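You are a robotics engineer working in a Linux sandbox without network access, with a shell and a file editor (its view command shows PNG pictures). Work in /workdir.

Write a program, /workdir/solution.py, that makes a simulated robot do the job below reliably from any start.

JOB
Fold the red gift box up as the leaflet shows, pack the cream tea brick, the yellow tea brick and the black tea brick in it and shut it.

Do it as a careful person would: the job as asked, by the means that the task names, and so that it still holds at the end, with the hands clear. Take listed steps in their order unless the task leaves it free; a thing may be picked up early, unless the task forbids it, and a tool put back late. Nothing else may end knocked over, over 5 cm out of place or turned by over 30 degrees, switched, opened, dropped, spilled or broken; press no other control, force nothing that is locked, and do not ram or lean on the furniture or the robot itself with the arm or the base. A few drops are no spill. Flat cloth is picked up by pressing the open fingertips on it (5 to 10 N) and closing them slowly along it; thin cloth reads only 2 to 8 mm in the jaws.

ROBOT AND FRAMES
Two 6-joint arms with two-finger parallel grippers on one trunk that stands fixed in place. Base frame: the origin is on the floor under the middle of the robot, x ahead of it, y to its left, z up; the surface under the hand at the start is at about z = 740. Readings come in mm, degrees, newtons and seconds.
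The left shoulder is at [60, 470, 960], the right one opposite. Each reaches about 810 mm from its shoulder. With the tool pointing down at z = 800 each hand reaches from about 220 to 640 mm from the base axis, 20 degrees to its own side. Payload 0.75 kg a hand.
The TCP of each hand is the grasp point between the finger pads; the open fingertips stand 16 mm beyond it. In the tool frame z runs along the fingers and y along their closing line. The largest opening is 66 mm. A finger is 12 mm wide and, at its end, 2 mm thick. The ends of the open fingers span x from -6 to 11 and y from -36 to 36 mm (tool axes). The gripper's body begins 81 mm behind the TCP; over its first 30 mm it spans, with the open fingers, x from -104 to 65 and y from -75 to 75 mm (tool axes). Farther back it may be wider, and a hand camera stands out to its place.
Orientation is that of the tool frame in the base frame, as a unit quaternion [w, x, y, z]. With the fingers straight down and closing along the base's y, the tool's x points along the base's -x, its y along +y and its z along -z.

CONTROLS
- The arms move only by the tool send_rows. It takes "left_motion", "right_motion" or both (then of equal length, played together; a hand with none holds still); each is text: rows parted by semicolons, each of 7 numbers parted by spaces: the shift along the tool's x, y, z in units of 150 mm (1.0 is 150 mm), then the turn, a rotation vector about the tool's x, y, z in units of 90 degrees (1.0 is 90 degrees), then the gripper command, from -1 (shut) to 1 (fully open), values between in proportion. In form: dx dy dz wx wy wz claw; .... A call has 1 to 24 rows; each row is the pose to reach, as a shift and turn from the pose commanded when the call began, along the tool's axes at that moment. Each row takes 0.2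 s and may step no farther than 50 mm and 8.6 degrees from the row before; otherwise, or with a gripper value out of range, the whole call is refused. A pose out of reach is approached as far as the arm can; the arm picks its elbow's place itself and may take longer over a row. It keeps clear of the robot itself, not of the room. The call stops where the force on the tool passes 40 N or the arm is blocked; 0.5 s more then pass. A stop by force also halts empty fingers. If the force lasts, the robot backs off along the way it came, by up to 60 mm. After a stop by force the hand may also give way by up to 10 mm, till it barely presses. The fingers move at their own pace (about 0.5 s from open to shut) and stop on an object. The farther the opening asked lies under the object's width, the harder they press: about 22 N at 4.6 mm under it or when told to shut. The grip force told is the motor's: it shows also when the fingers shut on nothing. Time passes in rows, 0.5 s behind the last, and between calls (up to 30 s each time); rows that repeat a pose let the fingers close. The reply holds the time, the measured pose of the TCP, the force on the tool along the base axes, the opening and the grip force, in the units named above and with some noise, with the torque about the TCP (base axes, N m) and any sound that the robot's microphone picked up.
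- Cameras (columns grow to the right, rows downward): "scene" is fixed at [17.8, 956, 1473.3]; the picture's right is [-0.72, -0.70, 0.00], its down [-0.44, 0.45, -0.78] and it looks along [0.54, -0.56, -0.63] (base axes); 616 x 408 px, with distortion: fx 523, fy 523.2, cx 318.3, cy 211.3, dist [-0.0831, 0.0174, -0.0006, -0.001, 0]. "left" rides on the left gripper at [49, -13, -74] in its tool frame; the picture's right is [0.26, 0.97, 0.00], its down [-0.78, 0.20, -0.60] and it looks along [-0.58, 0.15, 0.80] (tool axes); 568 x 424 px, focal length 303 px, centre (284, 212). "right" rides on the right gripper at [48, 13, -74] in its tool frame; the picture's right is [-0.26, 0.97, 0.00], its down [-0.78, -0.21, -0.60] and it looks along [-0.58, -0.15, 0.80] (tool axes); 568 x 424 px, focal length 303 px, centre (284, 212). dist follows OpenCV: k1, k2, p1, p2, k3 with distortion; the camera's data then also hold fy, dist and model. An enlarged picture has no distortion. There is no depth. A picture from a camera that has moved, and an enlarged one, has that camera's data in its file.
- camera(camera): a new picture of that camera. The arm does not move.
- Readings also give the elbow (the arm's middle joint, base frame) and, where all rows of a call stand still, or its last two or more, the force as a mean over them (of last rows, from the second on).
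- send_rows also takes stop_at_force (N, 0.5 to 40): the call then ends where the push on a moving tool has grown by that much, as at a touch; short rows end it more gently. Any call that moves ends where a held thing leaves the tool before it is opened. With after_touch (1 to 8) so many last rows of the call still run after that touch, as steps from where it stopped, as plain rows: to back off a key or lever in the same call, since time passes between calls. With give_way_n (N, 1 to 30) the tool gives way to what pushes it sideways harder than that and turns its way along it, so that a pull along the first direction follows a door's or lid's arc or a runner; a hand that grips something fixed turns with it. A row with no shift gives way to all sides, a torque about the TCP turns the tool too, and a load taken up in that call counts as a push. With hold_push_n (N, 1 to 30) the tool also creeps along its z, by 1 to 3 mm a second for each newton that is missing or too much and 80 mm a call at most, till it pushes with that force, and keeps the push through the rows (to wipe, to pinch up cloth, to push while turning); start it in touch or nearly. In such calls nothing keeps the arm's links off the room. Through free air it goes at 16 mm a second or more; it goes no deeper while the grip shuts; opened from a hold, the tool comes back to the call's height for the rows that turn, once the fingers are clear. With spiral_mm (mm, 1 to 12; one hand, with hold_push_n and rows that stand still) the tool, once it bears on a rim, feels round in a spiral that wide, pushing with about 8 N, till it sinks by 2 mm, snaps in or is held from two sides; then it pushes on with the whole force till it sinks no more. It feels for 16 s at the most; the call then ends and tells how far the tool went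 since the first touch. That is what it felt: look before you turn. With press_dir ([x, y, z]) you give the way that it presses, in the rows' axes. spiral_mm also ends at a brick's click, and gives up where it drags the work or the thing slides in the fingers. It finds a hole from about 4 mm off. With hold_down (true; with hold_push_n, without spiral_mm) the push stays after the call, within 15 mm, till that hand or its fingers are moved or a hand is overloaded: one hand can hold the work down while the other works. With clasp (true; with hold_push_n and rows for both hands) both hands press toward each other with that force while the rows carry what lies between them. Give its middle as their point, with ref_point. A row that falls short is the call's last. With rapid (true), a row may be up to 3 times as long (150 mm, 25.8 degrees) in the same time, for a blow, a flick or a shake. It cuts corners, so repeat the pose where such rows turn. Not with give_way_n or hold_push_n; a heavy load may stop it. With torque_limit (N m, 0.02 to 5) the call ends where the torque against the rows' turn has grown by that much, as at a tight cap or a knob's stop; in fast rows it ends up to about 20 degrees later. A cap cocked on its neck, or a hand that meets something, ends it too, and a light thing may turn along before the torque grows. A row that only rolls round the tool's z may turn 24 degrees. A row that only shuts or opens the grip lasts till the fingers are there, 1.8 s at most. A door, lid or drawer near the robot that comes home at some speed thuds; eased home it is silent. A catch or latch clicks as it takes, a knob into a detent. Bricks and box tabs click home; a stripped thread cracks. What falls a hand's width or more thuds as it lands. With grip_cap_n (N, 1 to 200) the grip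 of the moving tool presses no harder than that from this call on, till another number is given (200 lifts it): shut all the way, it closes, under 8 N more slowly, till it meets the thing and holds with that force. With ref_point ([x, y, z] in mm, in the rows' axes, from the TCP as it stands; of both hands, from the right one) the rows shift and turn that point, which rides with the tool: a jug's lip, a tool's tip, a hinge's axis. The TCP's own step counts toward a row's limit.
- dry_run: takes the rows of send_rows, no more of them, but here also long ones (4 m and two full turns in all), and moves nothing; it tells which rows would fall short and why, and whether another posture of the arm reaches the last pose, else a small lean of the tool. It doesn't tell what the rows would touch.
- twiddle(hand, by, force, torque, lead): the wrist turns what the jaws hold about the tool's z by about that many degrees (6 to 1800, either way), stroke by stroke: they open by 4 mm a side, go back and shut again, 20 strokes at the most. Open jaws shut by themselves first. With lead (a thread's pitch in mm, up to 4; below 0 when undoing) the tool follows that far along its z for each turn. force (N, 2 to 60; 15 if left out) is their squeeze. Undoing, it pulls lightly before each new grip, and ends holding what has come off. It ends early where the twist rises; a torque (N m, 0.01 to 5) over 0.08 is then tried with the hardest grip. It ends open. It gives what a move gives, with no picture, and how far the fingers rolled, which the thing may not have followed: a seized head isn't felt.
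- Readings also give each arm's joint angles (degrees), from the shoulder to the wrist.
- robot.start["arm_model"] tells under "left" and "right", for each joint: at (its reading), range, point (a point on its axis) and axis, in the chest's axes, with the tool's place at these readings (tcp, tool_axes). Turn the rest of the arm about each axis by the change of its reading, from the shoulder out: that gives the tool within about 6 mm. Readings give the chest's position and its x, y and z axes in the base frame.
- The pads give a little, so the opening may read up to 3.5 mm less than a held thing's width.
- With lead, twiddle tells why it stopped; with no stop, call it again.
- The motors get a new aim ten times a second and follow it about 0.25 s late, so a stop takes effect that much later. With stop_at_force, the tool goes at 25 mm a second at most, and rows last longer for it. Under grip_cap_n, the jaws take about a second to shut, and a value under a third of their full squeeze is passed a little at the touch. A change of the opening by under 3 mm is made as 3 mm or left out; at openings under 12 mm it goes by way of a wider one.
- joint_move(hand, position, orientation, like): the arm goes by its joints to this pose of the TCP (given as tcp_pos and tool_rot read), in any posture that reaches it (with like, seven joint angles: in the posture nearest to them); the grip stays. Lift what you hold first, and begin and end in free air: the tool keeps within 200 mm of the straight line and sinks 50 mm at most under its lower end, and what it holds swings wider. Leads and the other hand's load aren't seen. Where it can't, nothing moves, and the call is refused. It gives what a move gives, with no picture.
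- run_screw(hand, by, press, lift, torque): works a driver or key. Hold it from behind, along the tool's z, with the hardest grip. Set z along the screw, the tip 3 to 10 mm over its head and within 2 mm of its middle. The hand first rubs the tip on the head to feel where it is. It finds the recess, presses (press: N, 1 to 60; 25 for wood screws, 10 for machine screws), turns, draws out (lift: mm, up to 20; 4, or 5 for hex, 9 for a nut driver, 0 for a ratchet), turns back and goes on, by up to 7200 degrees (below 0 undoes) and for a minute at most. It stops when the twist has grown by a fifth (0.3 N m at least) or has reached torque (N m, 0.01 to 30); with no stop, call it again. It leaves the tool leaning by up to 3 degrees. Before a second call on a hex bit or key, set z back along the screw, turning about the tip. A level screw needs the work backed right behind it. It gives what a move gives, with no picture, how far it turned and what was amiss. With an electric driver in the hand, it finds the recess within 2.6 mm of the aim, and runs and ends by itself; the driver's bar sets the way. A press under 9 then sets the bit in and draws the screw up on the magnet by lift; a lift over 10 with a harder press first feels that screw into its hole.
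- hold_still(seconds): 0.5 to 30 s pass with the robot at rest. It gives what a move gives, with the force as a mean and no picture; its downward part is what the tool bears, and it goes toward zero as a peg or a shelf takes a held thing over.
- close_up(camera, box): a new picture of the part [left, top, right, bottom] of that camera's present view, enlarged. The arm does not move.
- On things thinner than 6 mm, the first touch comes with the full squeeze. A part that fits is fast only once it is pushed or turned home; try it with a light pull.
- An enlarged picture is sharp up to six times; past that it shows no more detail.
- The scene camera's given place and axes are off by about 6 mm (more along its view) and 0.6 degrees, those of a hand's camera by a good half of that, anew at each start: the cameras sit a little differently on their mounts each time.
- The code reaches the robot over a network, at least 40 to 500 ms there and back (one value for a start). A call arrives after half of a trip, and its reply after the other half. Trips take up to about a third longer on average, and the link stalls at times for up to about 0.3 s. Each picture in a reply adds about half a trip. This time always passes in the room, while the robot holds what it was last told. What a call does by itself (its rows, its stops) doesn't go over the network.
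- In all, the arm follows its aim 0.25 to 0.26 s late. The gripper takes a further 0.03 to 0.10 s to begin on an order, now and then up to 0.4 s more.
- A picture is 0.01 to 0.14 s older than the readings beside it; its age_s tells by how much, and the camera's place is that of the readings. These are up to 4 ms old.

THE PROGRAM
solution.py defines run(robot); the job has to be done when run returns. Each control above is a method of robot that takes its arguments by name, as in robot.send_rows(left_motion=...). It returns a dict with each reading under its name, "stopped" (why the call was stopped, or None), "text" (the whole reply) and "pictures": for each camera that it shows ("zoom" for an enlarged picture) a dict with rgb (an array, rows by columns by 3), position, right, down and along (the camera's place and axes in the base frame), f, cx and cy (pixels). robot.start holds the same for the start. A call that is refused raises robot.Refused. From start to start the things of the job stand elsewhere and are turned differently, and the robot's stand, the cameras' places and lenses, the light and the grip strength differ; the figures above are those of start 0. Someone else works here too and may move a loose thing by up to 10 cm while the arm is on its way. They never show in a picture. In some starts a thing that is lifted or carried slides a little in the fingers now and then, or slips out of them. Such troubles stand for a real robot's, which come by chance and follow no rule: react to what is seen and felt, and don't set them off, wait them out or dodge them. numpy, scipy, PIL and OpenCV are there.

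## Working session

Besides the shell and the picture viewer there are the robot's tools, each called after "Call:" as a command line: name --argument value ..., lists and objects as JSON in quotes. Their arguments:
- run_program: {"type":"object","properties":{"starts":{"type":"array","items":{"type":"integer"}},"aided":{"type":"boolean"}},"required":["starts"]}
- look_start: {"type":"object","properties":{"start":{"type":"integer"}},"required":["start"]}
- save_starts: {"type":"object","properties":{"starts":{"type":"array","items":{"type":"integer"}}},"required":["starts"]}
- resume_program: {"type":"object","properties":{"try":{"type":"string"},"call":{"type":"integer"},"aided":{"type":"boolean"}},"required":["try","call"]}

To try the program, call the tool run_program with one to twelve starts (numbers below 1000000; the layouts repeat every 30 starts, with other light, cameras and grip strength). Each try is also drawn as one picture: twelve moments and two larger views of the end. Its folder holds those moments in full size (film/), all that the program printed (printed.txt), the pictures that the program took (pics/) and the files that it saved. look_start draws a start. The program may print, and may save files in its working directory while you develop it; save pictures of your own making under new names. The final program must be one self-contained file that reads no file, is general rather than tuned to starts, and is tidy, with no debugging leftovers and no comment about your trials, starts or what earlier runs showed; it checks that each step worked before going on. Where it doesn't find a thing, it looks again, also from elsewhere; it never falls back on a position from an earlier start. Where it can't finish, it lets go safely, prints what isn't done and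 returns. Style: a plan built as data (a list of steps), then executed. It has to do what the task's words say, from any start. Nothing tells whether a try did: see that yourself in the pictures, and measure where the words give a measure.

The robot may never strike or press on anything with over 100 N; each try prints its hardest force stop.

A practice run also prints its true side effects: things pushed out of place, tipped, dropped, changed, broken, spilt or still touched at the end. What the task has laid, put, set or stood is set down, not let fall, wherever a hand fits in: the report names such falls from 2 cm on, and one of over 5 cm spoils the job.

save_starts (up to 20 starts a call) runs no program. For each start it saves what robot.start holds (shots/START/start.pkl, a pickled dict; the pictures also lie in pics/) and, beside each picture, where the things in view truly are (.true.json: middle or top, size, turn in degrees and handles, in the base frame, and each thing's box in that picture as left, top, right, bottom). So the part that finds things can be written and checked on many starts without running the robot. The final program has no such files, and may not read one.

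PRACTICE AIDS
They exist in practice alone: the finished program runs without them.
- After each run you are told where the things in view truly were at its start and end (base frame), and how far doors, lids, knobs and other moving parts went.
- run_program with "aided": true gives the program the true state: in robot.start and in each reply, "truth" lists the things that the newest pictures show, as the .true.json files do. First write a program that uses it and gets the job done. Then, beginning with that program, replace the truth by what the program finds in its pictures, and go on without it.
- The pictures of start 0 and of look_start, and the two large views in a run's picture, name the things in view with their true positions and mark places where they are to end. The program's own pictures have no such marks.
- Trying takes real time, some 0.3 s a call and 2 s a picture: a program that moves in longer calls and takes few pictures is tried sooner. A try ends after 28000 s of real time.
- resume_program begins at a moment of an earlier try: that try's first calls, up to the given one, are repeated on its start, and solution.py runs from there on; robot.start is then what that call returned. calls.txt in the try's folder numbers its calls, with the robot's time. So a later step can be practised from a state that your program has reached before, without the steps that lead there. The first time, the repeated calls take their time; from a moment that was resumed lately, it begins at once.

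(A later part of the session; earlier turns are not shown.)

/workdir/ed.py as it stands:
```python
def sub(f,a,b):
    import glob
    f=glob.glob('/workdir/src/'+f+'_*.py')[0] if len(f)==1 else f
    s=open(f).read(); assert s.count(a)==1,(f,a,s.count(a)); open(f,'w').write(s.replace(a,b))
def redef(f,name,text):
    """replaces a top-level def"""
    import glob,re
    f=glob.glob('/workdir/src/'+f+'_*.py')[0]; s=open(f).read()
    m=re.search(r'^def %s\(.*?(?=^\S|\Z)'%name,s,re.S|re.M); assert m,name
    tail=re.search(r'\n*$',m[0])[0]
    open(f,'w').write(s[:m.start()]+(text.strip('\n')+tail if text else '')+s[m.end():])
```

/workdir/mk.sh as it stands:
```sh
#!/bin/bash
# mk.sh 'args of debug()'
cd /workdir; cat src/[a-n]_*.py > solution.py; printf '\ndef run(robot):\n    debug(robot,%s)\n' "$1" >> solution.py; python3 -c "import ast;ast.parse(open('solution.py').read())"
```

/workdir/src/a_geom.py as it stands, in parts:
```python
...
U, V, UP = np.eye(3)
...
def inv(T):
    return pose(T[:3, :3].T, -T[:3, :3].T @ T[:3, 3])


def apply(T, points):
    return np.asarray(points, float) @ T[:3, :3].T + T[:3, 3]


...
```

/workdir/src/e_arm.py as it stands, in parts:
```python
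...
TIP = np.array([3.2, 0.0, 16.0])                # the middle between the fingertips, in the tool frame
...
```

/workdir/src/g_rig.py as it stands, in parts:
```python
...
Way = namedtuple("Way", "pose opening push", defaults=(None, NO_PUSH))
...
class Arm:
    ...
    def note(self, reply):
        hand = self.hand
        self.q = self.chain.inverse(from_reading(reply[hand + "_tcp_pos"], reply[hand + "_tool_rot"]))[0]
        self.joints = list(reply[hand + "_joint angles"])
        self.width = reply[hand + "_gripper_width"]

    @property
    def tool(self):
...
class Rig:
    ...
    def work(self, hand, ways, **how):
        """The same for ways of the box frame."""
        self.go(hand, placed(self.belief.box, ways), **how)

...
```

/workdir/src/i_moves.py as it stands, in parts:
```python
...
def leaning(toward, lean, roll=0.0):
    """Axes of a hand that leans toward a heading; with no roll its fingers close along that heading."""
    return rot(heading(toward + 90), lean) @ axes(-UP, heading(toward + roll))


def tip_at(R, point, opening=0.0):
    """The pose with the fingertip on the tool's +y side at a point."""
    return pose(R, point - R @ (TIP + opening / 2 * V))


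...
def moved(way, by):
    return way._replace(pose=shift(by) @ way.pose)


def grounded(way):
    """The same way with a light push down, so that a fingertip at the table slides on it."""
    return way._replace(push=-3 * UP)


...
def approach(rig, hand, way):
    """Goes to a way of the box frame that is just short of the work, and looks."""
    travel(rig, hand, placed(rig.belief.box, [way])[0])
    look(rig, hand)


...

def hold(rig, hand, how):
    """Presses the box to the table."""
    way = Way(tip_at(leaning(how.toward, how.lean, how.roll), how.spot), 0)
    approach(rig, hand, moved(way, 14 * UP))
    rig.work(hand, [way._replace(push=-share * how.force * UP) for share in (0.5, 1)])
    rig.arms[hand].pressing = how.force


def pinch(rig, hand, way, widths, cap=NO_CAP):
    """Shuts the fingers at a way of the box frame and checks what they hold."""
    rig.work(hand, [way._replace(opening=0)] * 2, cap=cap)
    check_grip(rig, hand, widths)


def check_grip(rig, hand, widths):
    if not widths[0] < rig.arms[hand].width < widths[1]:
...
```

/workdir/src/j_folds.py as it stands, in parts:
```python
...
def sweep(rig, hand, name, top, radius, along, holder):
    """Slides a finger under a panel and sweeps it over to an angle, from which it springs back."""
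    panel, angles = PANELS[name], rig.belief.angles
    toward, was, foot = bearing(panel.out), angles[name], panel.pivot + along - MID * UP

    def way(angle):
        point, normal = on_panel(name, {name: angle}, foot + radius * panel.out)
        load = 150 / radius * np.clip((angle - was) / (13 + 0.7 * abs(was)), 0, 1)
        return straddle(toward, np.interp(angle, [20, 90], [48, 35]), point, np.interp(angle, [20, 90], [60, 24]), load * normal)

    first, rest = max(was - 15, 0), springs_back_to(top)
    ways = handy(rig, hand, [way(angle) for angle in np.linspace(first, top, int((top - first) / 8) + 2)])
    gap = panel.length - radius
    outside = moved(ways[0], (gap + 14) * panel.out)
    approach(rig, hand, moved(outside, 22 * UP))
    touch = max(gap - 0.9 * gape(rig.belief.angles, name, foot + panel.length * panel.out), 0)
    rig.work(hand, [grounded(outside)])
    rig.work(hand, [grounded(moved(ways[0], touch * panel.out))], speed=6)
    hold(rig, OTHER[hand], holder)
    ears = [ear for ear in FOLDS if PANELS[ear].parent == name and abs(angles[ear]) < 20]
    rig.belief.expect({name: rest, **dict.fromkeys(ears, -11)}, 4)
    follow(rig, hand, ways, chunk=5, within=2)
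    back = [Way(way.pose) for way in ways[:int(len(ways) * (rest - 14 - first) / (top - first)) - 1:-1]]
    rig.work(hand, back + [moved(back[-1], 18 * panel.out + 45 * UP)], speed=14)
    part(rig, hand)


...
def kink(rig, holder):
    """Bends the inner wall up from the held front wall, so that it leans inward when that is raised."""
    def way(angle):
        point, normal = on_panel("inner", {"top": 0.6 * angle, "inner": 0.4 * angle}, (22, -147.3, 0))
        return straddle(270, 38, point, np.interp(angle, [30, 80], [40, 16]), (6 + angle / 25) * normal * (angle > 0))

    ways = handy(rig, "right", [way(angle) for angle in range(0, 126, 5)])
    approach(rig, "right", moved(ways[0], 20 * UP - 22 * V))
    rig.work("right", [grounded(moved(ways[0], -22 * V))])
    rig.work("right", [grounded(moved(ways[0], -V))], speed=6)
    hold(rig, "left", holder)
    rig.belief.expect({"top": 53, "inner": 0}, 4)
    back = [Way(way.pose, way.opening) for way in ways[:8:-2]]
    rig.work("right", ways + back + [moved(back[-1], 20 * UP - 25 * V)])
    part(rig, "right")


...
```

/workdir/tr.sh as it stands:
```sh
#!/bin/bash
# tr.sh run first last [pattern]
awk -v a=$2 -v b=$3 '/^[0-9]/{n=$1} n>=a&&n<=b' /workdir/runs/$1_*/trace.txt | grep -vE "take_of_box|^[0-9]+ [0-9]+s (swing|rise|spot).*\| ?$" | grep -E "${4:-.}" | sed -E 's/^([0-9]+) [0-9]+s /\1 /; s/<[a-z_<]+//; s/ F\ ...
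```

```bash
cd /workdir && F=1 ./tr.sh 069 510 600 | cut -c1-190
```

```text
513 travel r[-102 -1 61] lag[0 1 -0] w26.1 F[3 5 3 0] | 
   look r 32/33 [ 1.9  0.3 -0.2]
515 pinch_edge r[-102 0 27] lag[0 0 -0] w26.1 F[4 5 5 0] | 
516 pinch r[-101 0 27] lag[0 0 0] w1.8 F[8 14 10 33] | 
517 bring r[ -4 -120 28] lag[102 -21 -1] w1.8 F[-11 -12 1 33] | x=462 y=6 z=742 yaw=55
518 bring r[ 97 -141 27] lag[1 0 1] w1.8 F[-20 -15 3 33] | x=503 yaw=91
519 release r[-102 1 25] lag[1 -1 2] w17.7 F[-13 16 2 0] | 
520 withdraw r[-102 0 66] lag[1 0 1] w17.7 F[1 -1 -5 0] | 
   survey lr 372/401 
527 travel l[103 36 61] lag[-1 -1 0] w25.5 F[-2 -3 4 0] | 
   look l 61/68 [0.3 0.2 1.2]
529 pinch_edge l[104 36 25] lag[-2 -1 2] w25.5 F[3 2 4 0] | 
530 pinch l[104 37 24] lag[-2 -2 3] w1.8 F[12 15 1 33] | y=8
532 travel r[-46 130 15] lag[1 0 0] w0.0 F[0 -1 3 23] | 
   look r 30/30 [-0.9 -1.6  0.5]
534 hold r[-48 131 2] lag[3 -1 -1] w0.0 F[-14 8 28 23] | x=504 y=9
535 start_crease l[106 44 40] lag[-4 -9 -12] w1.8 F[12 13 1 33] r[-47 130 2] lag[2 0 -1] w0.0 F[-13 7 27 23] | lid=14 rs=90 x=501 y=10 z=767 yaw=92 tilt=14
536 start_crease l[105 35 26] lag[-3 0 1] w1.8 F[14 18 2 33] r[-47 130 2] lag[2 0 -1] w0.0 F[-11 6 26 23] | back=-3 lid=3 x=504 z=744 yaw=91 tilt=0
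537 withdraw r[-66 130 46] lag[0 0 0] w0.0 F[9 -9 -7 22] | lid=6 y=9
538 release l[102 35 26] lag[-1 0 1] w21.9 F[-1 -2 3 0] | back=-1 y=8 z=742
539 withdraw l[104 28 60] lag[-1 -1 6] w21.9 F[8 10 -3 0] | 
   survey lr 387/408 
   survey lr 386/408 
   survey lr 388/408 
== 19 fold the left wing up
547 travel r[-128 175 46] lag[0 -1 -1] w60.0 F[-5 5 4 0] | 
   look r 114/151 [1.2 0.6 0.6]
549 sweep r[-129 177 23] lag[1 -3 1] w59.4 F[-8 9 13 0] | 
550 sweep r[-116 171 23] lag[7 3 1] w59.4 F[-19 7 19 0] | 
552 travel l[21 167 13] lag[-1 -2 2] w0.0 F[2 1 4 26] | 
   look l 12/14 [ 0.  -0.4  0.2]
554 hold l[21 167 2] lag[-1 -2 -1] w0.0 F[10 3 32 26] | rw=1 lw=7 y=9 z=751 tilt=5
555 follow l[21 167 2] lag[-1 -2 -1] w0.0 F[16 9 33 26] r[-106 173 32] lag[3 2 2] w55.2 F[-7 3 -9 3] | lw=29
556 follow l[21 167 2] lag[-1 -2 -1] w0.0 F[13 4 33 26] r[-104 173 34] lag[1 1 -0] w55.2 F[-7 1 -8 2] | lw=33
557 follow l[21 167 2] lag[-1 -2 -1] w0.0 F[18 10 31 26] r[-95 174 37] lag[0 1 -0] w35.4 F[-6 -1 -7 2] | lw=69
558 follow l[21 167 2] lag[-1 -2 -1] w0.0 F[19 12 30 26] r[-79 177 34] lag[-1 -2 1] w24.6 F[-11 7 6 1] | lw=110
559 follow l[21 167 2] lag[-1 -2 -1] w0.0 F[13 5 32 26] r[-79 177 34] lag[-1 -2 1] w24.6 F[-9 5 5 1] | 
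560 follow l[21 167 2] lag[-1 -2 -1] w0.0 F[12 4 34 26] r[-66 176 24] lag[0 -1 0] w24.3 F[-9 8 6 0] | lw=145
561 follow l[21 167 2] lag[-1 -2 -1] w0.0 F[14 8 31 26] r[-60 175 13] lag[0 -1 -3] w24.3 F[-14 8 17 0] | lw=172
562 follow l[21 167 2] lag[-1 -2 -1] w0.0 F[15 7 32 26] r[-60 175 13] lag[-1 0 -3] w24.3 F[-15 10 18 0] | 
563 sweep l[21 167 2] lag[-1 -2 -1] w0.0 F[15 11 32 26] r[-111 175 81] lag[1 0 1] w24.3 F[8 -7 -7 0] | lw=94 tilt=4
564 withdraw l[45 166 54] lag[0 -1 1] w0.0 F[-8 -7 -7 26] | z=742 tilt=0
   survey lr 391/412 
   survey lr 389/413 
   survey lr 385/413 
== 20 fold the right wing up
572 travel l[129 175 45] lag[-1 -1 0] w60.0 F[3 7 6 0] | 
   look l 114/150 [ 0.4 -1.3  0.3]
574 sweep l[130 177 22] lag[-2 -2 2] w59.7 F[6 5 9 0] | 
575 sweep l[115 171 22] lag[-6 3 1] w59.7 F[11 6 10 0] | 
577 travel r[-20 166 14] lag[0 -1 1] w0.0 F[1 -2 3 26] | 
   look r 28/34 [-0.3 -0.1  0.7]
579 hold r[-23 168 1] lag[3 -3 -0] w0.0 F[-13 6 37 26] | rw=3 x=503 y=10 z=751 yaw=92 tilt=5
580 follow l[110 172 22] lag[-8 2 12] w60.0 F[-1 0 0 0] r[-20 168 4] lag[0 -3 -3] w0.0 F[-1 2 1 0] | lid=4 rw=2 y=9 z=746 tilt=2
581 anchor l[110 172 22] lag[0 0 0] w60.0 F[-1 -1 -1 0] | 
582 anchor r[-21 168 4] lag[1 0 0] w0.0 F[0 1 0 0] | z=747
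583 let_go l[109 172 24] lag[2 0 -2] w65.4 F[-2 0 0 0] | z=746
584 withdraw l[154 172 63] lag[1 0 -1] w66.0 F[-4 -6 -6 0] r[-22 169 2] lag[2 -1 2] w0.0 F[5 -4 16 0] | z=748 tilt=3
586 withdraw r[-45 168 58] lag[0 0 1] w0.0 F[9 -7 -6 0] | lid=6 z=742 tilt=0
   survey lr 370/417 
   survey lr 396/415 
   survey lr 397/415 
593 travel l[128 175 46] lag[0 0 0] w60.0 F[3 6 5 0] | 
   look l 131/149 [ 0.9 -0.3  0.1]
595 sweep l[129 177 22] lag[-1 -2 2] w59.7 F[8 5 11 0] | 
596 sweep l[122 173 22] lag[-12 2 2] w59.7 F[-2 -1 0 0] | 
597 anchor l[122 173 22] lag[0 0 0] w59.4 F[0 1 -1 0] | 
598 anchor r[-160 169 266] lag[0 0 -0] w66.0 F[-1 1 -3 0] | 
599 let_go l[120 173 24] lag[2 0 -2] w65.4 F[-1 1 2 0] | 
600 withdraw l[165 172 62] lag[1 1 0] w65.7 F[-5 -6 -8 0] | 
```

```bash
cd /workdir && F=1 ./tr.sh 060 182 462 "sweep|kink|hold" | cut -c1-150 | head -40; F=1 ./tr.sh 069 463 474 | cut -c1-170
```

```text
183 travel l[-141 1 45] lag[1 -1 1] w59.4 F[-3 -5 4] | 
185 sweep l[-142 -1 23] lag[2 1 1] w59.1 F[-8 -9 11] | 
186 sweep l[-125 5 23] lag[6 -5 1] w59.4 F[-14 -6 11] | 
188 travel r[16 -2 15] lag[-1 2 0] w0.0 F[0 1 4] | 
190 hold r[18 -2 2] lag[-3 2 -1] w0.0 F[13 -8 27] | x=374 y=-3 z=741
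191 follow l[-115 1 36] lag[1 -1 2] w54.3 F[-1 1 -11] r[17 -2 2] lag[-2 2 -1] w0.0 F[14 -9 27] | ls=33 y=-2
192 follow l[-114 1 37] lag[1 -1 1] w54.3 F[-2 1 -10] r[17 -2 2] lag[-2 2 -1] w0.0 F[15 -11 27] | ls=34
193 follow l[-102 1 44] lag[1 -1 0] w34.2 F[-5 0 -8] r[17 -2 2] lag[-2 2 -1] w0.0 F[9 -5 29] | ls=72 x=375
194 follow l[-80 -1 42] lag[-1 1 -0] w23.4 F[-9 -7 4] r[17 -2 2] lag[-2 1 -1] w0.0 F[14 -9 26] | ls=113
195 follow l[-65 0 32] lag[2 0 -4] w23.7 F[-17 -11 13] r[17 -1 2] lag[-2 1 -1] w0.0 F[9 -5 28] | ls=142 lfe=-14 lbe=-14 y=-1
196 follow l[-63 0 29] lag[1 0 -2] w23.7 F[-17 -10 16] r[16 -1 2] lag[-1 1 -1] w0.0 F[14 -7 29] | ls=147 lfe=-27 lbe=-27
197 sweep l[-123 -1 89] lag[1 1 0] w23.4 F[5 8 -6] r[16 -1 2] lag[-1 1 -1] w0.0 F[12 -9 26] | ls=76 lfe=-12 lbe=-12
198 withdraw r[36 1 58] lag[0 -1 -1] w0.0 F[-11 9 -6] | y=-3 z=742
210 travel l[-132 1 64] lag[1 -1 1] w42.9 F[2 3 3] | 
212 sweep l[-134 -2 39] lag[3 2 4] w42.9 F[-4 -7 4] | 
213 sweep l[-110 -2 39] lag[2 2 4] w42.9 F[-6 -7 4] | 
215 travel r[16 1 15] lag[-1 -1 -0] w0.0 F[-1 2 4] | 
217 hold r[18 0 2] lag[-3 0 -1] w0.0 F[14 -11 26] | y=-2 z=741
218 follow l[-96 1 43] lag[1 -1 1] w26.1 F[-6 -6 3] r[18 0 2] lag[-3 0 -1] w0.0 F[9 -6 26] | ls=85
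219 follow l[-73 0 37] lag[1 0 1] w23.1 F[-8 -6 6] r[18 0 2] lag[-3 0 -1] w0.0 F[15 -12 24] | ls=125
220 follow l[-65 0 29] lag[2 0 -2] w23.4 F[-15 -9 12] r[18 0 2] lag[-3 0 -1] w0.0 F[12 -7 27] | ls=144 lfe=-20 lbe=-20
221 follow l[-64 0 28] lag[1 0 -1] w23.4 F[-15 -9 12] r[18 0 2] lag[-3 0 -1] w0.0 F[13 -8 26] | ls=146 lfe=-27 lbe=-27
222 sweep l[-123 1 89] lag[0 -1 -0] w23.1 F[6 8 -6] r[17 0 2] lag[-2 0 -1] w0.0 F[8 -3 26] | ls=81 lfe=-12 lbe=-12 x=376
223 withdraw r[36 1 57] lag[0 -1 0] w0.0 F[-11 10 -5] | x=375 y=-3 z=742
231 travel r[142 0 45] lag[-2 0 0] w60.0 F[5 -7 4] | 
233 sweep r[142 -2 23] lag[-2 2 1] w59.7 F[ 7 -10 10] | 
234 sweep r[126 3 23] lag[-8 -4 1] w59.7 F[14 -8 13] | 
236 travel l[-15 -3 15] lag[0 2 0] w0.0 F[3 0 4] | 
238 hold l[-15 -3 3] lag[0 3 -2] w0.0 F[-11 -8 29] | x=376 y=-5 z=741
239 follow l[-15 -3 3] lag[0 3 -2] w0.0 F[-11 -7 28] r[114 -2 35] lag[-1 2 3] w54.9 F[ 2 -1 -12] | rs=31
240 follow l[-15 -3 3] lag[0 3 -2] w0.0 F[-11 -7 26] r[114 -1 36] lag[-1 1 2] w54.9 F[ 3 -2 -11] | rs=33
241 follow l[-15 -2 3] lag[0 2 -2] w0.0 F[-16 -10 26] r[102 0 44] lag[-1 0 1] w34.2 F[5 -2 -9] | rs=70
242 follow l[-14 -2 3] lag[-1 2 -2] w0.0 F[-16 -11 27] r[82 2 45] lag[0 -2 -3] w23.7 F[10 -8 5] | rs=109
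243 follow l[-14 -2 3] lag[-1 2 -2] w0.0 F[-13 -9 26] r[81 2 43] lag[1 -2 -2] w23.4 F[9 -8 3] | rs=112
244 follow l[-14 -2 3] lag[-1 2 -2] w0.0 F[-11 -8 27] r[65 1 32] lag[-3 -1 -4] w23.4 F[17 -11 16] | rs=142 rfe=-12 rbe=-12
245 follow l[-15 -2 3] lag[-1 2 -2] w0.0 F[-12 -6 27] r[64 1 29] lag[-1 -1 -2] w23.4 F[17 -10 16] | rs=146 rfe=-24 rbe=-24
246 sweep l[-14 -1 3] lag[-1 1 -2] w0.0 F[-5 -3 29] r[123 0 88] lag[-1 0 1] w23.4 F[-8 8 -7] | rs=76 rfe=-10 rbe=-10 x=377 y=-6
247 withdraw l[-37 0 57] lag[1 0 1] w0.0 F[10 9 -5] | x=376 y=-3
259 travel r[132 -1 64] lag[-1 1 1] w42.0 F[0 0 4] | 
261 sweep r[134 -3 39] lag[-4 3 4] w42.0 F[4 -6 4] | 
463 swing l[ 0 25 107] lag[0 -1 0] w0.0 F[-8 6 2 26] | front=7 top=52 inner=1 rs=76 rfe=74 rbe=101 ls=75 lfe=73 lbe=92 x=407 y=32 z=742 yaw=3
464 travel l[1 25 15] lag[-1 -1 0] w0.0 F[-7 6 5 26] | 
   look l 12/16 [-0.2  1.   0.1]
466 hold l[0 25 2] lag[0 -1 -1] w0.0 F[-6 9 27 26] | x=408 y=30 z=741
468 travel l[1 24 2] lag[-1 0 -1] w0.0 F[-3 5 26 26] r[ 1 -118 42] lag[-1 1 -0] w65.7 F[0 0 3 0] | 
   look r 65/75 [-2.   2.8  0.5]
470 roll_over l[0 26 2] lag[-1 0 -1] w0.0 F[-3 4 26 26] r[ -2 -119 22] lag[2 1 0] w65.4 F[-12 -7 10 0] | 
471 roll_over l[1 26 2] lag[-1 0 -1] w0.0 F[-2 4 26 26] r[ 2 -82 22] lag[-2 6 0] w65.7 F[-10 -13 10 0] | x=409
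472 roll_over l[1 26 2] lag[-1 0 -1] w0.0 F[-5 7 26 26] r[-1 -45 60] lag[1 3 1] w66.0 F[-11 -14 3 1] | front=79 top=50 rs=74 rfe=87 ls=73 lfe=88
473 follow l[1 26 2] lag[-1 0 -1] w0.0 F[-6 8 27 26] r[ 1 -50 60] lag[-1 1 0] w66.0 F[3 -1 3 1] | front=83 top=48 rfe=92 lfe=93 y=29
474 follow l[1 26 2] lag[-1 0 -1] w0.0 F[-5 8 25 26] r[0 -53 55] lag[0 0 -0] w50.7 F[-1 -1 3 2] | front=85 top=46 rfe=94 lfe=94
```

```bash
cd /workdir && python3 - <<'E'
from ed import *
sub('g','''        self.width = reply[hand + "_gripper_width"]
''','''        self.width = reply[hand + "_gripper_width"]
        self.force = float(np.linalg.norm(reply[hand + "_wrist_force"]))
''')
redef('i','grounded','')
redef('i','hold','''
def hold(rig, hand, how):
    """Presses the box to the table; the force reading, friction and all, is kept well under the robot's limit."""
    arm, way = rig.arms[hand], Way(tip_at(leaning(how.toward, how.lean, how.roll), how.spot), 0)
    approach(rig, hand, moved(way, 14 * UP))
    rig.work(hand, [way._replace(push=-share * how.force * UP) for share in (0.35, 0.7)])
    arm.pressing = float(np.clip(0.7 * how.force + 0.8 * (30 - arm.force), 10, how.force))


def slide_in(rig, hand, start, end):
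    """Feels for the table with a fingertip, then slides that just above it, where it cannot dig in."""
    rig.work(hand, [start._replace(push=-3 * UP)])
    level = (apply(inv(rig.belief.box), rig.arms[hand].tip) - apply(start.pose, TIP))[2]
    rig.work(hand, [moved(Way(way.pose), (np.clip(level, -2, 2) + 1.6) * UP) for way in (start, end)], speed=6)
''')
sub('j','''    rig.work(hand, [grounded(outside)])
    rig.work(hand, [grounded(moved(ways[0], touch * panel.out))], speed=6)
''','''    slide_in(rig, hand, outside, moved(ways[0], touch * panel.out))
''')
sub('j','''    rig.work("right", [grounded(moved(ways[0], -22 * V))])
    rig.work("right", [grounded(moved(ways[0], -V))], speed=6)
''','''    slide_in(rig, "right", moved(ways[0], -22 * V), moved(ways[0], -V))
''')
sub('j','''    rig.work(hand, [grounded(outside)])
    rig.work(hand, [grounded(raising[first])], speed=6)
''','''    slide_in(rig, hand, outside, raising[first])
''')
E
grep -n -B3 -A6 "def backed" src/i_moves.py | head -20; ./mk.sh 'ck=("069",570),tries=2'
```

```text
37-    return way._replace(pose=shift(by) @ way.pose)
38-
39-
40:def backed(way, by):
41-    return Way(way.pose @ shift(-by * UP), way.opening)
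42-
43-
44-def space(T):
45-    """How far the hand's body keeps from the table, the robot's stand and the table's far corners."""
46-    corners = apply(T, HAND_CORNERS)[:, None]
```

Call:
resume_program --try "069_start12" --call 570 --aided true

```text
start 12: the program ran to its end; ended at 1210 s after 132 calls; force stops 0; side effects: none; picture: runs/070_start12/film.png
truly, at the start (base frame, mm): red gift box middle [406.0, 112.0, 741.0], turned 31.0 degrees; tea brick middle [551.0, -61.0, 749.0], turned 58.0 degrees; red gift box inside top [405.0, 113.0, 743.0], turned 31.0 degrees; tea brick middle [279.0, -153.0, 749.0], turned 10.0 degrees; tea brick middle [368.0, -188.0, 749.0], turned 105.0 degrees; red gift box back wall middle [363.0, 185.0, 741.0], turned to -0.0 degrees (shut 90.0, open 0.0); red gift box left back ear middle [257.0, 121.0, 741.0], turned to 0.0 degrees (shut 90.0, open 0.0); red gift box left side middle [299.0, 49.0, 741.0], turned to 0.0 degrees (shut 90.0, open 0.0); red gift box lid middle [323.0, 253.0, 741.0], turned to -0.0 degrees (shut 90.0, open 0.0); red gift box left lid wing middle [224.0, 197.0, 741.0], turned to 0.0 degrees (shut 90.0, open 0.0); red gift box left front ear middle [343.0, -26.0, 741.0], turned to -0.0 degrees (shut 90.0, open 0.0); red gift box front wall middle [449.0, 39.0, 741.0], turned to -0.0 degrees (shut 90.0, open 0.0); red gift box lid flap middle [285.0, 317.0, 741.0], turned to 0.0 degrees (shut 90.0, open 0.0); red gift box right back ear middle [470.0, 247.0, 741.0], turned to 0.0 degrees (shut 90.0, open 0.0); red gift box right lid wing middle [419.0, 313.0, 741.0], turned to 0.0 degrees (shut 90.0, open 0.0); red gift box wall top middle [462.0, 17.0, 741.0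], turned to -0.0 degrees (shut 90.0, open 0.0)
truly, at the end (base frame, mm): red gift box middle [399.0, -72.0, 741.0], turned 2.0 degrees; tea brick middle [345.0, -73.0, 752.0], turned 2.0 degrees; red gift box inside top [399.0, -70.0, 743.0], turned 2.0 degrees; tea brick middle [399.0, -69.0, 752.0], turned 3.0 degrees; tea brick middle [417.0, -272.0, 749.0], turned -180.0 degrees; red gift box lid flap middle [393.0, 88.0, 878.0], turned to 47.4 degrees (shut 90.0, open 0.0); red gift box wall top middle [401.0, -130.0, 787.0], turned to 88.8 degrees (shut 90.0, open 0.0); red gift box lid middle [394.0, 59.0, 814.0], turned to 19.1 degrees (shut 90.0, open 0.0); red gift box left lid wing middle [299.0, 44.0, 826.0], turned to 94.1 degrees (shut 90.0, open 0.0); red gift box right lid wing middle [490.0, 51.0, 826.0], turned to 93.1 degrees (shut 90.0, open 0.0); red gift box inner wall middle [401.0, -126.0, 765.0], turned to 90.3 degrees (shut 90.0, open 0.0); red gift box front wall middle [402.0, -134.0, 764.0], turned to 89.3 degrees (shut 90.0, open 0.0); red gift box left back ear middle [321.0, -17.0, 764.0], turned to 90.9 degrees (shut 90.0, open 0.0); red gift box right back ear middle [473.0, -15.0, 764.0], turned to 100.3 degrees (shut 90.0, open 0.0); red gift box left side middle [297.0, -76.0, 764.0], turned to 89.2 degrees (shut 90.0, open 0.0); red gift box back wall middle [396.0, 8.0, 755.0], turned to 35.5 degrees (shut 90.0, open 0.0)
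truly, parts that move: red gift box back wall turns from 90 (shut) to 0 (open) degrees: -0 at the start, -2.9 to 80.9 on the way, 35.5 at the end; red gift box left back ear turns from 90 (shut) to 0 (open) degrees: 0 at the start, 0 to 91.5 on the way, 90.9 at the end; red gift box left side turns from 90 (shut) to 0 (open) degrees: 0 at the start, 0 to 91.8 on the way, 89.2 at the end; red gift box lid turns from 90 (shut) to 0 (open) degrees: -0 at the start, -0 to 34.6 on the way, 19.1 at the end; red gift box left lid wing turns from 90 (shut) to 0 (open) degrees: 0 at the start, 0 to 172 on the way, 94.1 at the end; red gift box left front ear turns from 90 (shut) to 0 (open) degrees: -0 at the start, -0 to 106.3 on the way, 89.6 at the end; red gift box front wall turns from 90 (shut) to 0 (open) degrees: -0 at the start, -0 to 90.6 on the way, 89.3 at the end; red gift box lid flap turns from 90 (shut) to 0 (open) degrees: 0 at the start, 0 to 97.1 on the way, 47.4 at the end
pack the yellow brick: the yellow brick is not where it was put
pack the yellow brick: the yellow brick is not where it was
```

```bash
cd /workdir && cat runs/070*/log.txt
```

```text
20 fold the right wing up [594 1014s/30s] box [503.   3.] 90 err [-1.  -5.3 -1.7] -0.7 front=89(92) top=86(82) inner=93(101) lid=6(5) rs=90(90) rfe=90(89) rbe=100(101) rw=93(93) ls=89(89) lfe=90(89) lbe=91(92) lw=94(94)
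21 fold the flap up [631 1080s/80s] box [404. -70.] 1 err [ 0.6 -4.  -1.6] -1.4 top=86(82) inner=93(101) flap=48(46)
22 raise the back wall [651 1122s/117s] box [402. -75.] 1 err [ 0.8 -3.2 -0.6] -1.0 top=89(81) inner=90(101) back=36(35) lid=19(20) rw=93(90)
23 pack the cream brick [666 1152s/134s] box [401. -75.] 1 err [ 0.4 -3.5 -0.6] -0.8 top=89(81) inner=90(101) rw=93(90)
!! pack the yellow brick: the yellow brick is not where it was put
!! pack the yellow brick: the yellow brick is not where it was
24 pack the yellow brick FAILED [702 1210s/170s] box [400. -76.] 1 err [ 0.7 -3.5 -0.6] -0.9 top=89(81) inner=90(101) rw=93(90)
```

```bash
cd /workdir && ls && wc -l src/*.py && cat mk.sh tr.sh t.sh && cat src/a_geom.py src/b_box.py
```

```text
an1.py
an2.py
an3.py
an4.py
an5.py
an6.py
an_g.py
build.sh
dev.py
dv.py
ed.py
mk.sh
old
ov.py
pics
rep.py
runs
shots
sn.py
solution.py
src
start0
t.sh
tmp
tr.sh
  106 src/a_geom.py
   85 src/b_box.py
   64 src/c_view.py
  173 src/d_fit.py
   93 src/e_arm.py
  195 src/f_belief.py
  195 src/g_rig.py
  187 src/h_look.py
  255 src/i_moves.py
  382 src/j_folds.py
  111 src/k_plan.py
  108 src/n_dbg.py
 1954 total
#!/bin/bash
# mk.sh 'args of debug()'
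cd /workdir; cat src/[a-n]_*.py > solution.py; printf '\ndef run(robot):\n    debug(robot,%s)\n' "$1" >> solution.py; python3 -c "import ast;ast.parse(open('solution.py').read())"
#!/bin/bash
# tr.sh run first last [pattern]
awk -v a=$2 -v b=$3 '/^[0-9]/{n=$1} n>=a&&n<=b' /workdir/runs/$1_*/trace.txt | grep -vE "take_of_box|^[0-9]+ [0-9]+s (swing|rise|spot).*\| ?$" | grep -E "${4:-.}" | sed -E 's/^([0-9]+) [0-9]+s /\1 /; s/<[a-z_<]+//; s/ F\[[^]]*\]/'"${F:+&}"'/g' | cut -c1-170
#!/bin/bash
cd /workdir; PYTHONPATH=/workdir:$PYTHONPATH python3 "$@"
"""Folds the red gift box, packs the three tea bricks and shuts the lid.

The arms are soft and read some degrees off, so both are first calibrated on the flat blank, and a hand looks at
the box again just before it touches it. PLAN, at the end of the file, lists the steps; each is checked in pictures.
"""
import re
from collections import namedtuple
from functools import partial

import cv2
import numpy as np
from scipy import linalg
from scipy.spatial.transform import Rotation

U, V, UP = np.eye(3)


class Trouble(Exception):
    """Something that keeps a step from going on."""


# ---------------------------------------------------------------- rigid poses

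def unit(v):
    v = np.asarray(v, float)
    return v / np.linalg.norm(v)


def rot(axis, degrees):
    return cv2.Rodrigues(unit(axis) * np.radians(degrees))[0]


def spin(axis, degrees):
    """A turn about the x (0), y (1) or z (2) axis."""
    c, s = np.cos(np.radians(degrees)), np.sin(np.radians(degrees))
    i, j = (axis + 1) % 3, (axis + 2) % 3
    R = np.eye(3)
    R[i, i], R[i, j], R[j, i], R[j, j] = c, -s, s, c
    return R


def pose(R=None, p=(0, 0, 0)):
    T = np.eye(4)
    if R is not None:
        T[:3, :3] = R
    T[:3, 3] = p
    return T


def shift(by):
    return pose(None, by)


def inv(T):
    return pose(T[:3, :3].T, -T[:3, :3].T @ T[:3, 3])


def apply(T, points):
    return np.asarray(points, float) @ T[:3, :3].T + T[:3, 3]


def about(point, axis, degrees):
    """The motion that turns about the line through point along axis."""
    R, point = rot(axis, degrees), np.asarray(point, float)
    return pose(R, point - R @ point)


def twist(x):
    """A small motion from a shift (mm) and a rotation vector (degrees)."""
    return pose(cv2.Rodrigues(np.radians(x[3:6]))[0], x[:3])


def untwist(T):
    return np.r_[T[:3, 3], np.degrees(Rotation.from_matrix(T[:3, :3]).as_rotvec())]


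def blend(A, B, s):
    turn = Rotation.from_matrix(A[:3, :3].T @ B[:3, :3]).as_rotvec()
    return pose(A[:3, :3] @ Rotation.from_rotvec(s * turn).as_matrix(), (1 - s) * A[:3, 3] + s * B[:3, 3])


def axes(z, y):
    """Tool axes with the fingers along z that close, as nearly as may be, along y."""
    z = unit(z)
    x = unit(np.cross(y, z))
    return np.column_stack([x, np.cross(z, x), z])


def flat(x, y, yaw, z=0.0):
    return pose(rot(UP, yaw), (x, y, z))


def heading(degrees):
    return rot(UP, degrees) @ U


def bearing(v):
    return float(np.degrees(np.arctan2(v[1], v[0])))


def yaw_of(T):
    return bearing(T[:3, 0])


def wrap(degrees):
    return (degrees + 180.0) % 360.0 - 180.0


# ---------------------------------------------------------------- the box
# Box frame: origin on the table under the floor's middle, U to the right side, V to the lid.

CARD = 3.0
MID = CARD / 2


class Panel:
    """A flat piece of the blank; it turns upward about its crease, which is its outline's last edge."""

    def __init__(self, parent, outline, creases=()):
        self.parent = parent
        self.outline = np.array(outline, float)
        a, b = self.outline[-1], self.outline[0]
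        self.pivot = np.r_[(a + b) / 2, MID]
        along = unit(np.r_[b - a, 0])
        out = np.cross(UP, along)
        self.out = out * np.sign(out[:2] @ (self.outline.mean(0) - a))
        self.axis = np.cross(self.out, UP)
        self.length = float(((self.outline - a) @ self.out[:2]).max())
        self.creases = set(creases) | {len(outline) - 1}

    def edges(self):
        """Each edge's start, its run, its outward normal and whether it is a crease."""
        ring = np.c_[self.outline, np.zeros(len(self.outline))]
        runs = np.roll(ring, -1, 0) - ring
        sense = np.sign(np.cross(ring, runs)[:, 2].sum())
        return [(a, run, sense * unit(np.cross(run, UP)), k in self.creases) for k, (a, run) in enumerate(zip(ring, runs))]


def both_halves(half):
    return half + [(-x, y) for x, y in reversed(half)]


def make_panels():
    panels = {
        "floor": Panel(None, both_halves([(101.5, -61.5), (101.5, 61.5)]), (0, 1, 2)),
        "front": Panel("floor", both_halves([(102.2, -61.5), (102.2, -106.5)]), (1,)),
        "top": Panel("front", both_halves([(98.6, -106.5), (98.5, -113.3)]), (1,)),
        "inner": Panel("top", both_halves([(98.5, -113.3), (95.7, -156.8), (73, -156.8), (71.3, -159.8),
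                                           (40.2, -159.8), (38.5, -156.8)])),
        "back": Panel("floor", both_halves([(101, 61.5), (101, 106.5)]), (1,)),
        "lid": Panel("back", both_halves([(97.3, 106.5), (97.3, 219.5)]), (0, 1, 2)),
        "flap": Panel("lid", both_halves([(91.6, 219.5), (80.5, 255.7)])),
    }
    for name, s in (("right", 1), ("left", -1)):
        def mirrored(points):
            return [(s * x, y) for x, y in points]
        panels[name + " side"] = Panel(
            "floor", mirrored([(101.5, -58.2), (146, -58.2), (146, 58.2), (101.5, 58.2)]), (0, 2))
        panels[name + " front ear"] = Panel(
            name + " side", mirrored([(104.6, -58.2), (104.6, -117.1), (134.4, -117.1), (144.2, -97.2), (144.2, -58.2)]))
        panels[name + " back ear"] = Panel(
            name + " side", mirrored([(104.6, 58.2), (104.6, 110), (134.4, 110), (144.2, 90.2), (144.2, 58.2)]))
        panels[name + " wing"] = Panel(
            "lid", mirrored([(97.3, 112.6), (102.7, 112.8), (112.4, 119), (121.8, 131), (133.6, 152.3),
                             (133.6, 197.5), (97.3, 212.8)]))
    return panels


PANELS = make_panels()
FOLDS = [name for name in PANELS if name != "floor"]
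MIDDLE = np.array([0.0, 48.0, 0.0])             # of the whole blank


def panel_poses(angles):
    """For each panel, the motion from its place in the flat blank to its place at these fold angles."""
    poses = {}
    for name, panel in PANELS.items():
        poses[name] = np.eye(4) if panel.parent is None else \
            poses[panel.parent] @ about(panel.pivot, panel.axis, angles.get(name, 0.0))
    return poses


def outlines(angles):
    """The corners of each panel at these fold angles."""
    poses = panel_poses(angles)
    return [apply(poses[name], np.c_[panel.outline, np.full(len(panel.outline), MID)]) for name, panel in PANELS.items()]


def springs_back_to(angle):
    """Where a crease comes to rest after it was bent this far."""
    return max(0.575 * (angle - 14), 0.0)
```

```bash
cd /workdir && cat src/c_view.py src/d_fit.py
```

```text
# ---------------------------------------------------------------- pictures

RED = 0.3                                       # the least redness of the box's faces


class View:
    """One picture with its lens; `read` is the camera's pose as the robot gives it."""

    def __init__(self, name, picture):
        self.name = name
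        self.rgb = np.asarray(picture["rgb"])[..., :3]
        given = np.column_stack([picture["right"], picture["down"], picture["along"]])
        left, _, right = np.linalg.svd(given)
        self.read = pose(left @ right, picture["position"])
        self.f = np.array([picture["f"], picture.get("fy", picture["f"])], float)
        self.centre = np.array([picture["cx"], picture["cy"]], float) - 0.5
        self.dist = picture.get("dist")
        self.height, self.width = self.rgb.shape[:2]
        self.hidden = np.zeros((self.height, self.width), bool)
        self.smooth = cv2.GaussianBlur(self.rgb.astype(np.float32), (0, 0), 0.8)
        self.redness = (self.smooth[..., 0] - self.smooth[..., 1:].max(2)) / (self.smooth[..., 0] + 8)

    def project(self, points):
        """Pixels of points that are given in the camera's frame."""
        xy = points[..., :2] / np.maximum(points[..., 2:], 1.0)
        if self.dist is not None:
            k1, k2, p1, p2, k3 = self.dist
            x, y = xy[..., 0], xy[..., 1]
            r2 = np.minimum(x * x + y * y, 1.5)
            gain = 1 + r2 * (k1 + r2 * (k2 + r2 * k3))
            xy = np.stack([x * gain + 2 * p1 * x * y + p2 * (r2 + 2 * x * x),
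                           y * gain + p1 * (r2 + 2 * y * y) + 2 * p2 * x * y], -1)
        return xy * self.f + self.centre

    def shows(self, pixels, margin=2):
        x, y = pixels[..., 0], pixels[..., 1]
        inside = (x >= margin) & (x < self.width - 1 - margin) & (y >= margin) & (y < self.height - 1 - margin)
        return inside & ~self.hidden[np.clip(y, 0, self.height - 1).astype(int), np.clip(x, 0, self.width - 1).astype(int)]

    @staticmethod
    def sample(image, pixels):
        return cv2.remap(image, np.float32(pixels), None, cv2.INTER_LINEAR, borderMode=cv2.BORDER_REPLICATE)

    def chart(self, camera, plane, radius, cell):
        """The pixels of a square grid round the origin of a plane, and which of them are in sight."""
        steps = np.arange(-radius, radius + cell / 2, cell)
        grid = np.stack(np.meshgrid(steps, steps, [0.0]), -1)[:, :, 0]
        seen = apply(inv(camera) @ plane, grid)
        pixels = self.project(seen)
        return pixels, self.shows(pixels) & (seen[..., 2] > 30)

    def hide(self, camera, hulls, margin=5):
        """Marks what these convex bodies cover."""
        mask = np.zeros(self.hidden.shape, np.uint8)
        for hull in hulls:
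            seen = apply(inv(camera), hull)
            near, far = seen[seen[:, 2] < 8], seen[seen[:, 2] >= 8]
            cuts = [a + (b - a) * (8 - a[2]) / (b[2] - a[2]) for a in near for b in far]
            if len(far):
                pixels = np.clip(self.project(np.vstack([far] + cuts)), -20000, 20000)
                cv2.fillConvexPoly(mask, cv2.convexHull(np.int32(pixels)), 1)
        self.hidden |= cv2.dilate(mask, np.ones((2 * margin + 1,) * 2, np.uint8)) > 0


# ---------------------------------------------------------------- the box in pictures

def make_rim(spacing=4.0):
    """Points along the edges of both faces of each panel: place, direction, panel, and whether on a crease."""
    rows = []
    for index, panel in enumerate(PANELS.values()):
        for start, run, _, crease in panel.edges():
            count = int(np.linalg.norm(run) / spacing)
            rows += [(start + run * (k + 0.5) / count + z * UP, unit(run), index, crease) for k in range(count) for z in (0, CARD)]
    return [np.array(column) for column in zip(*rows)]


def make_solids(most=9):
    """The planes that bound each panel, and which of them look red; cut edges do not."""
    solids, red = [], []
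    for panel in PANELS.values():
        walls = [(np.r_[normal, -normal @ start], crease) for start, _, normal, crease in panel.edges()
                 if ((panel.outline - start[:2]) @ normal[:2]).max() < 0.01]
        walls += [((0, 0, -1, 0), True)] + [((0, 0, 1, -CARD), True)] * (most - len(walls) - 1)
        solids.append([plane for plane, _ in walls])
        red.append([is_red for _, is_red in walls])
    return np.array(solids, float), np.array(red)


RIM, RIM_ALONG, RIM_OWNER, RIM_CREASE = make_rim()
SOLIDS, SOLID_RED = make_solids()
Match = namedtuple("Match", "index normal target found broad offset")


def place_points(poses, points, owners):
    stack = np.array(list(poses.values()))[owners]
    return np.einsum("nij,nj->ni", stack[:, :3, :3], points) + stack[:, :3, 3]


def cast(poses, eye, rays):
    """For rays from the eye: after how many of their lengths they meet the box, which panel, and whether it is red."""
    depth, owner, red = np.full(len(rays), np.inf), np.full(len(rays), -1), np.zeros(len(rays), bool)
    for index, (planes, T) in enumerate(zip(SOLIDS, poses.values())):
        planes = planes @ inv(T)
        rate = planes[:, :3] @ rays.T + 1e-12
        reach = -(planes @ np.r_[eye, 1])[:, None] / rate
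        entries = np.where(rate < 0, reach, -np.inf)
        enter = entries.max(0)
        hit = (enter > 0) & (enter < np.minimum(np.where(rate > 0, reach, np.inf).min(0), depth))
        depth[hit], owner[hit], red[hit] = enter[hit], index, SOLID_RED[index][entries[:, hit].argmax(0)]
    return depth, owner, red


def red_borders(view, camera, angles):
    """The rim points at which a camera (in the box frame) should see red end.

    For each: its index, its pixel, the way out of the red and whether there is a broad strip on both sides of it.
    """
    poses, eye, back = panel_poses(angles), camera[:3, 3], inv(camera)
    placed = place_points(poses, RIM, RIM_OWNER)
    seen = apply(back, placed)
    index = np.flatnonzero((seen[:, 2] > 30) & view.shows(view.project(seen)))
    placed, seen, owner = placed[index], seen[index], RIM_OWNER[index]
    turns, sight = np.array(list(poses.values()))[owner, :3, :3], placed - eye
    along = np.einsum("nij,nj->ni", turns, RIM_ALONG[index])
    across = np.cross(along, sight)
    across *= 0.8 * seen[:, 2:] / view.f[0] / (np.linalg.norm(across, axis=1, keepdims=True) + 1e-9)
    depth, hit, red = (a.reshape(4, -1) for a in cast(poses, eye, np.vstack([sight + k * across for k in (1, -1, 4.5, -4.5)])))
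    broad, depth, hit, red = (red[:2] == red[2:]).all(0), depth[:2], hit[:2], red[:2]
    far_face = np.sum(turns[:, :, 2] * sight, 1) * (RIM[index, 2] - MID) > 0
    keep = (red[0] != red[1]) & (hit == owner).any(0) & (depth.min(0) > 0.97)
    keep &= ~(far_face & ~RIM_CREASE[index] & (red & (hit == owner)).any(0))
    pixels = view.project(seen)
    normal = (view.project(apply(back, placed + along)) - pixels)[:, ::-1] * [1, -1]
    outward = view.project(apply(back, placed + across * np.where(red[1], 1, -1)[:, None])) - pixels
    normal *= np.sign(np.sum(normal * outward, 1, keepdims=True)) / (np.linalg.norm(normal, axis=1, keepdims=True) + 1e-9)
    return index[keep], pixels[keep], normal[keep], broad[keep]


def match_rim(view, camera, angles, reach):
    """Finds the red's end within reach (pixels) of where it should be."""
    index, pixels, normal, broad = red_borders(view, camera, angles)
    if len(index) == 0:
        return Match(index, normal, pixels, broad, broad, np.zeros(0))
    steps = np.arange(-reach - 1.5, reach + 1.51, 0.5)
    line = pixels[:, None] + steps[:, None] * normal[:, None]
    redness, colour = view.sample(view.redness, line), view.sample(view.smooth, line)
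    fall = (redness[:, :-6] - redness[:, 6:]) * (redness[:, :-6] > RED) * view.shows(line[:, 3:-3])
    slope = np.linalg.norm(colour[:, 2:-4] - colour[:, 4:-2], axis=2)
    steps, rows = steps[3:-3], np.arange(len(index))
    peak = (slope >= np.roll(slope, 1, 1)) & (slope > np.roll(slope, -1, 1)) & (fall > 0.1)
    peak[:, [0, -1]] = False
    best = np.argmax(peak * fall * np.exp(-0.5 * (steps / reach) ** 2), 1)
    low, mid, high = (slope[rows, best + k] for k in (-1, 0, 1))
    offset = steps[best] + 0.25 * (low - high) / np.minimum(low - 2 * mid + high, -1e-6)
    return Match(index, normal, pixels + offset[:, None] * normal, peak[rows, best], broad, offset)


def search_box(view, camera, angles, near, radius, cell=5):
    """The two poses round a point of the table at which the box's outline covers the red of a picture best."""
    pixels, shown = view.chart(camera, shift(near), radius + 300, cell)
    votes = np.float32(np.where(view.sample(view.redness, pixels) > RED, 1, -1) * shown)
    eye, rings, found = camera[:3, 3] - near, outlines(angles), []
    for yaw in range(0, 360, 5):
        shape = np.zeros((600 // cell + 1,) * 2, np.uint8)
        for ring in rings:
            ring = apply(flat(0, 0, yaw), ring)
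            shadow = eye + (ring - eye) * eye[2] / np.maximum(eye[2] - ring[:, 2:], 30)
            cv2.fillPoly(shape, [np.int32((shadow[:, :2] + 300) / cell * 16)], 1, shift=4)
        _, score, _, corner = cv2.minMaxLoc(cv2.matchTemplate(votes, np.float32(shape), cv2.TM_CCORR))
        found.append((score, *(near[:2] + np.multiply(corner, cell) - radius), yaw))
    first = max(found)
    second = max(other for other in found if abs(wrap(other[3] - first[3])) > 40)
    return [flat(*best[1:], near[2]) for best in (first, second)]


# ---------------------------------------------------------------- the bricks in pictures

BRICK = np.array([44.0, 76.0, 18.0])
PRINT_FIT = 0.42
PRINT_STROKES = [(2.5, -10, -21, 10, -21), (2.5, -4.3, -23.5, -4.3, -18.5), (2.5, 4.3, -23.5, 4.3, -18.5),
                 (2.5, 0, -18.5, -10, -12), (2.5, 0, -18.5, 10, -12), (2.3, -7, -10.3, 7, -10.3), (2.5, 0, -14, 0, -3),
                 (2.3, -4.5, -7.3, -8.5, -3.8), (2.3, 4.5, -7.3, 8.5, -3.8)]


def make_print(fine=8, radius=44):
    """The ink on a brick's top (a frame, the sign for tea and two lines of words), `fine` pixels to the mm."""
    ink = np.zeros((2 * radius * fine + 1,) * 2, np.float32)

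    def pixel(x, y):
        return round((x + radius) * fine), round((y + radius) * fine)

    cv2.rectangle(ink, pixel(-18.5, -34.5), pixel(18.5, 34.5), 1.0, fine)
    for width, *ends in PRINT_STROKES:
        cv2.line(ink, pixel(*ends[:2]), pixel(*ends[2:]), 1.0, round(width * fine))
    cv2.rectangle(ink, pixel(-12, 7.5), pixel(12, 14), 0.42, -1)
    cv2.rectangle(ink, pixel(-8.3, 18), pixel(8.3, 24.5), 0.38, -1)
    face = cv2.rectangle(np.zeros_like(ink), pixel(-21, -37), pixel(21, 37), 1.0, -1)
    ink = cv2.GaussianBlur(ink, (0, 0), fine)
    return (ink - ink[face > 0].mean()) * face


PRINT = make_print()


def print_match(ink, yaw):
    """How well the print, turned by yaw, fits at each place of a map of ink (1 pixel to the mm)."""
    turn = spin(2, -yaw)[:2, :2] * 8
    pattern = cv2.warpAffine(PRINT, np.c_[turn, 8 * 44 - turn @ [44, 44]], (89, 89), flags=cv2.INTER_LINEAR | cv2.WARP_INVERSE_MAP)
    return cv2.matchTemplate(ink, pattern / np.linalg.norm(pattern), cv2.TM_CCORR)


def spot_bricks(view, camera, plane, radius):
    """The bricks that lie on a plane within a radius of its origin: for each colour, (fit, pose)."""
    pixels, shown = view.chart(camera, plane @ shift(BRICK[2] * UP), radius + 44, 1.0)
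    colour = view.sample(view.smooth, pixels)
    light = cv2.GaussianBlur(np.log(colour[..., 1] + 12), (0, 0), 0.6)
    disc, found = cv2.getStructuringElement(cv2.MORPH_ELLIPSE, (9, 9)), {}
    for kind, names in ((cv2.MORPH_BLACKHAT, ("cream", "yellow")), (cv2.MORPH_TOPHAT, ("black", "black"))):
        ink = np.sqrt(cv2.morphologyEx(light, kind, disc) + 0.02)
        ink = np.float32((ink - cv2.blur(ink, (41, 41))) * shown)
        energy = 56 * np.sqrt(cv2.blur(ink * ink, (57, 57))[44:-44, 44:-44] + 0.002)
        fits, yaws = np.full(energy.shape, -1.0), np.zeros(energy.shape)
        for yaw in range(0, 360, 5):
            fit = print_match(ink, yaw) / energy
            fits, yaws = np.maximum(fit, fits), np.where(fit > fits, yaw, yaws)
        for _ in range(4):
            _, fit, _, (x, y) = cv2.minMaxLoc(fits)
            cv2.circle(fits, (x, y), 35, -1.0, -1)
            patch = ink[y:y + 89, x:x + 89]
            yaw = max(yaws[y, x] + np.arange(-3, 4), key=lambda turn: print_match(patch, turn)[0, 0])
            red, _, blue = np.percentile(colour[y + 28:y + 61, x + 28:x + 61], 80, (0, 1))
            name = names[int(blue < 0.5 * red)]
            if fit > found.get(name, (PRINT_FIT,))[0]:
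                found[name] = fit, plane @ flat(x - radius, y - radius, yaw)
    return found
```

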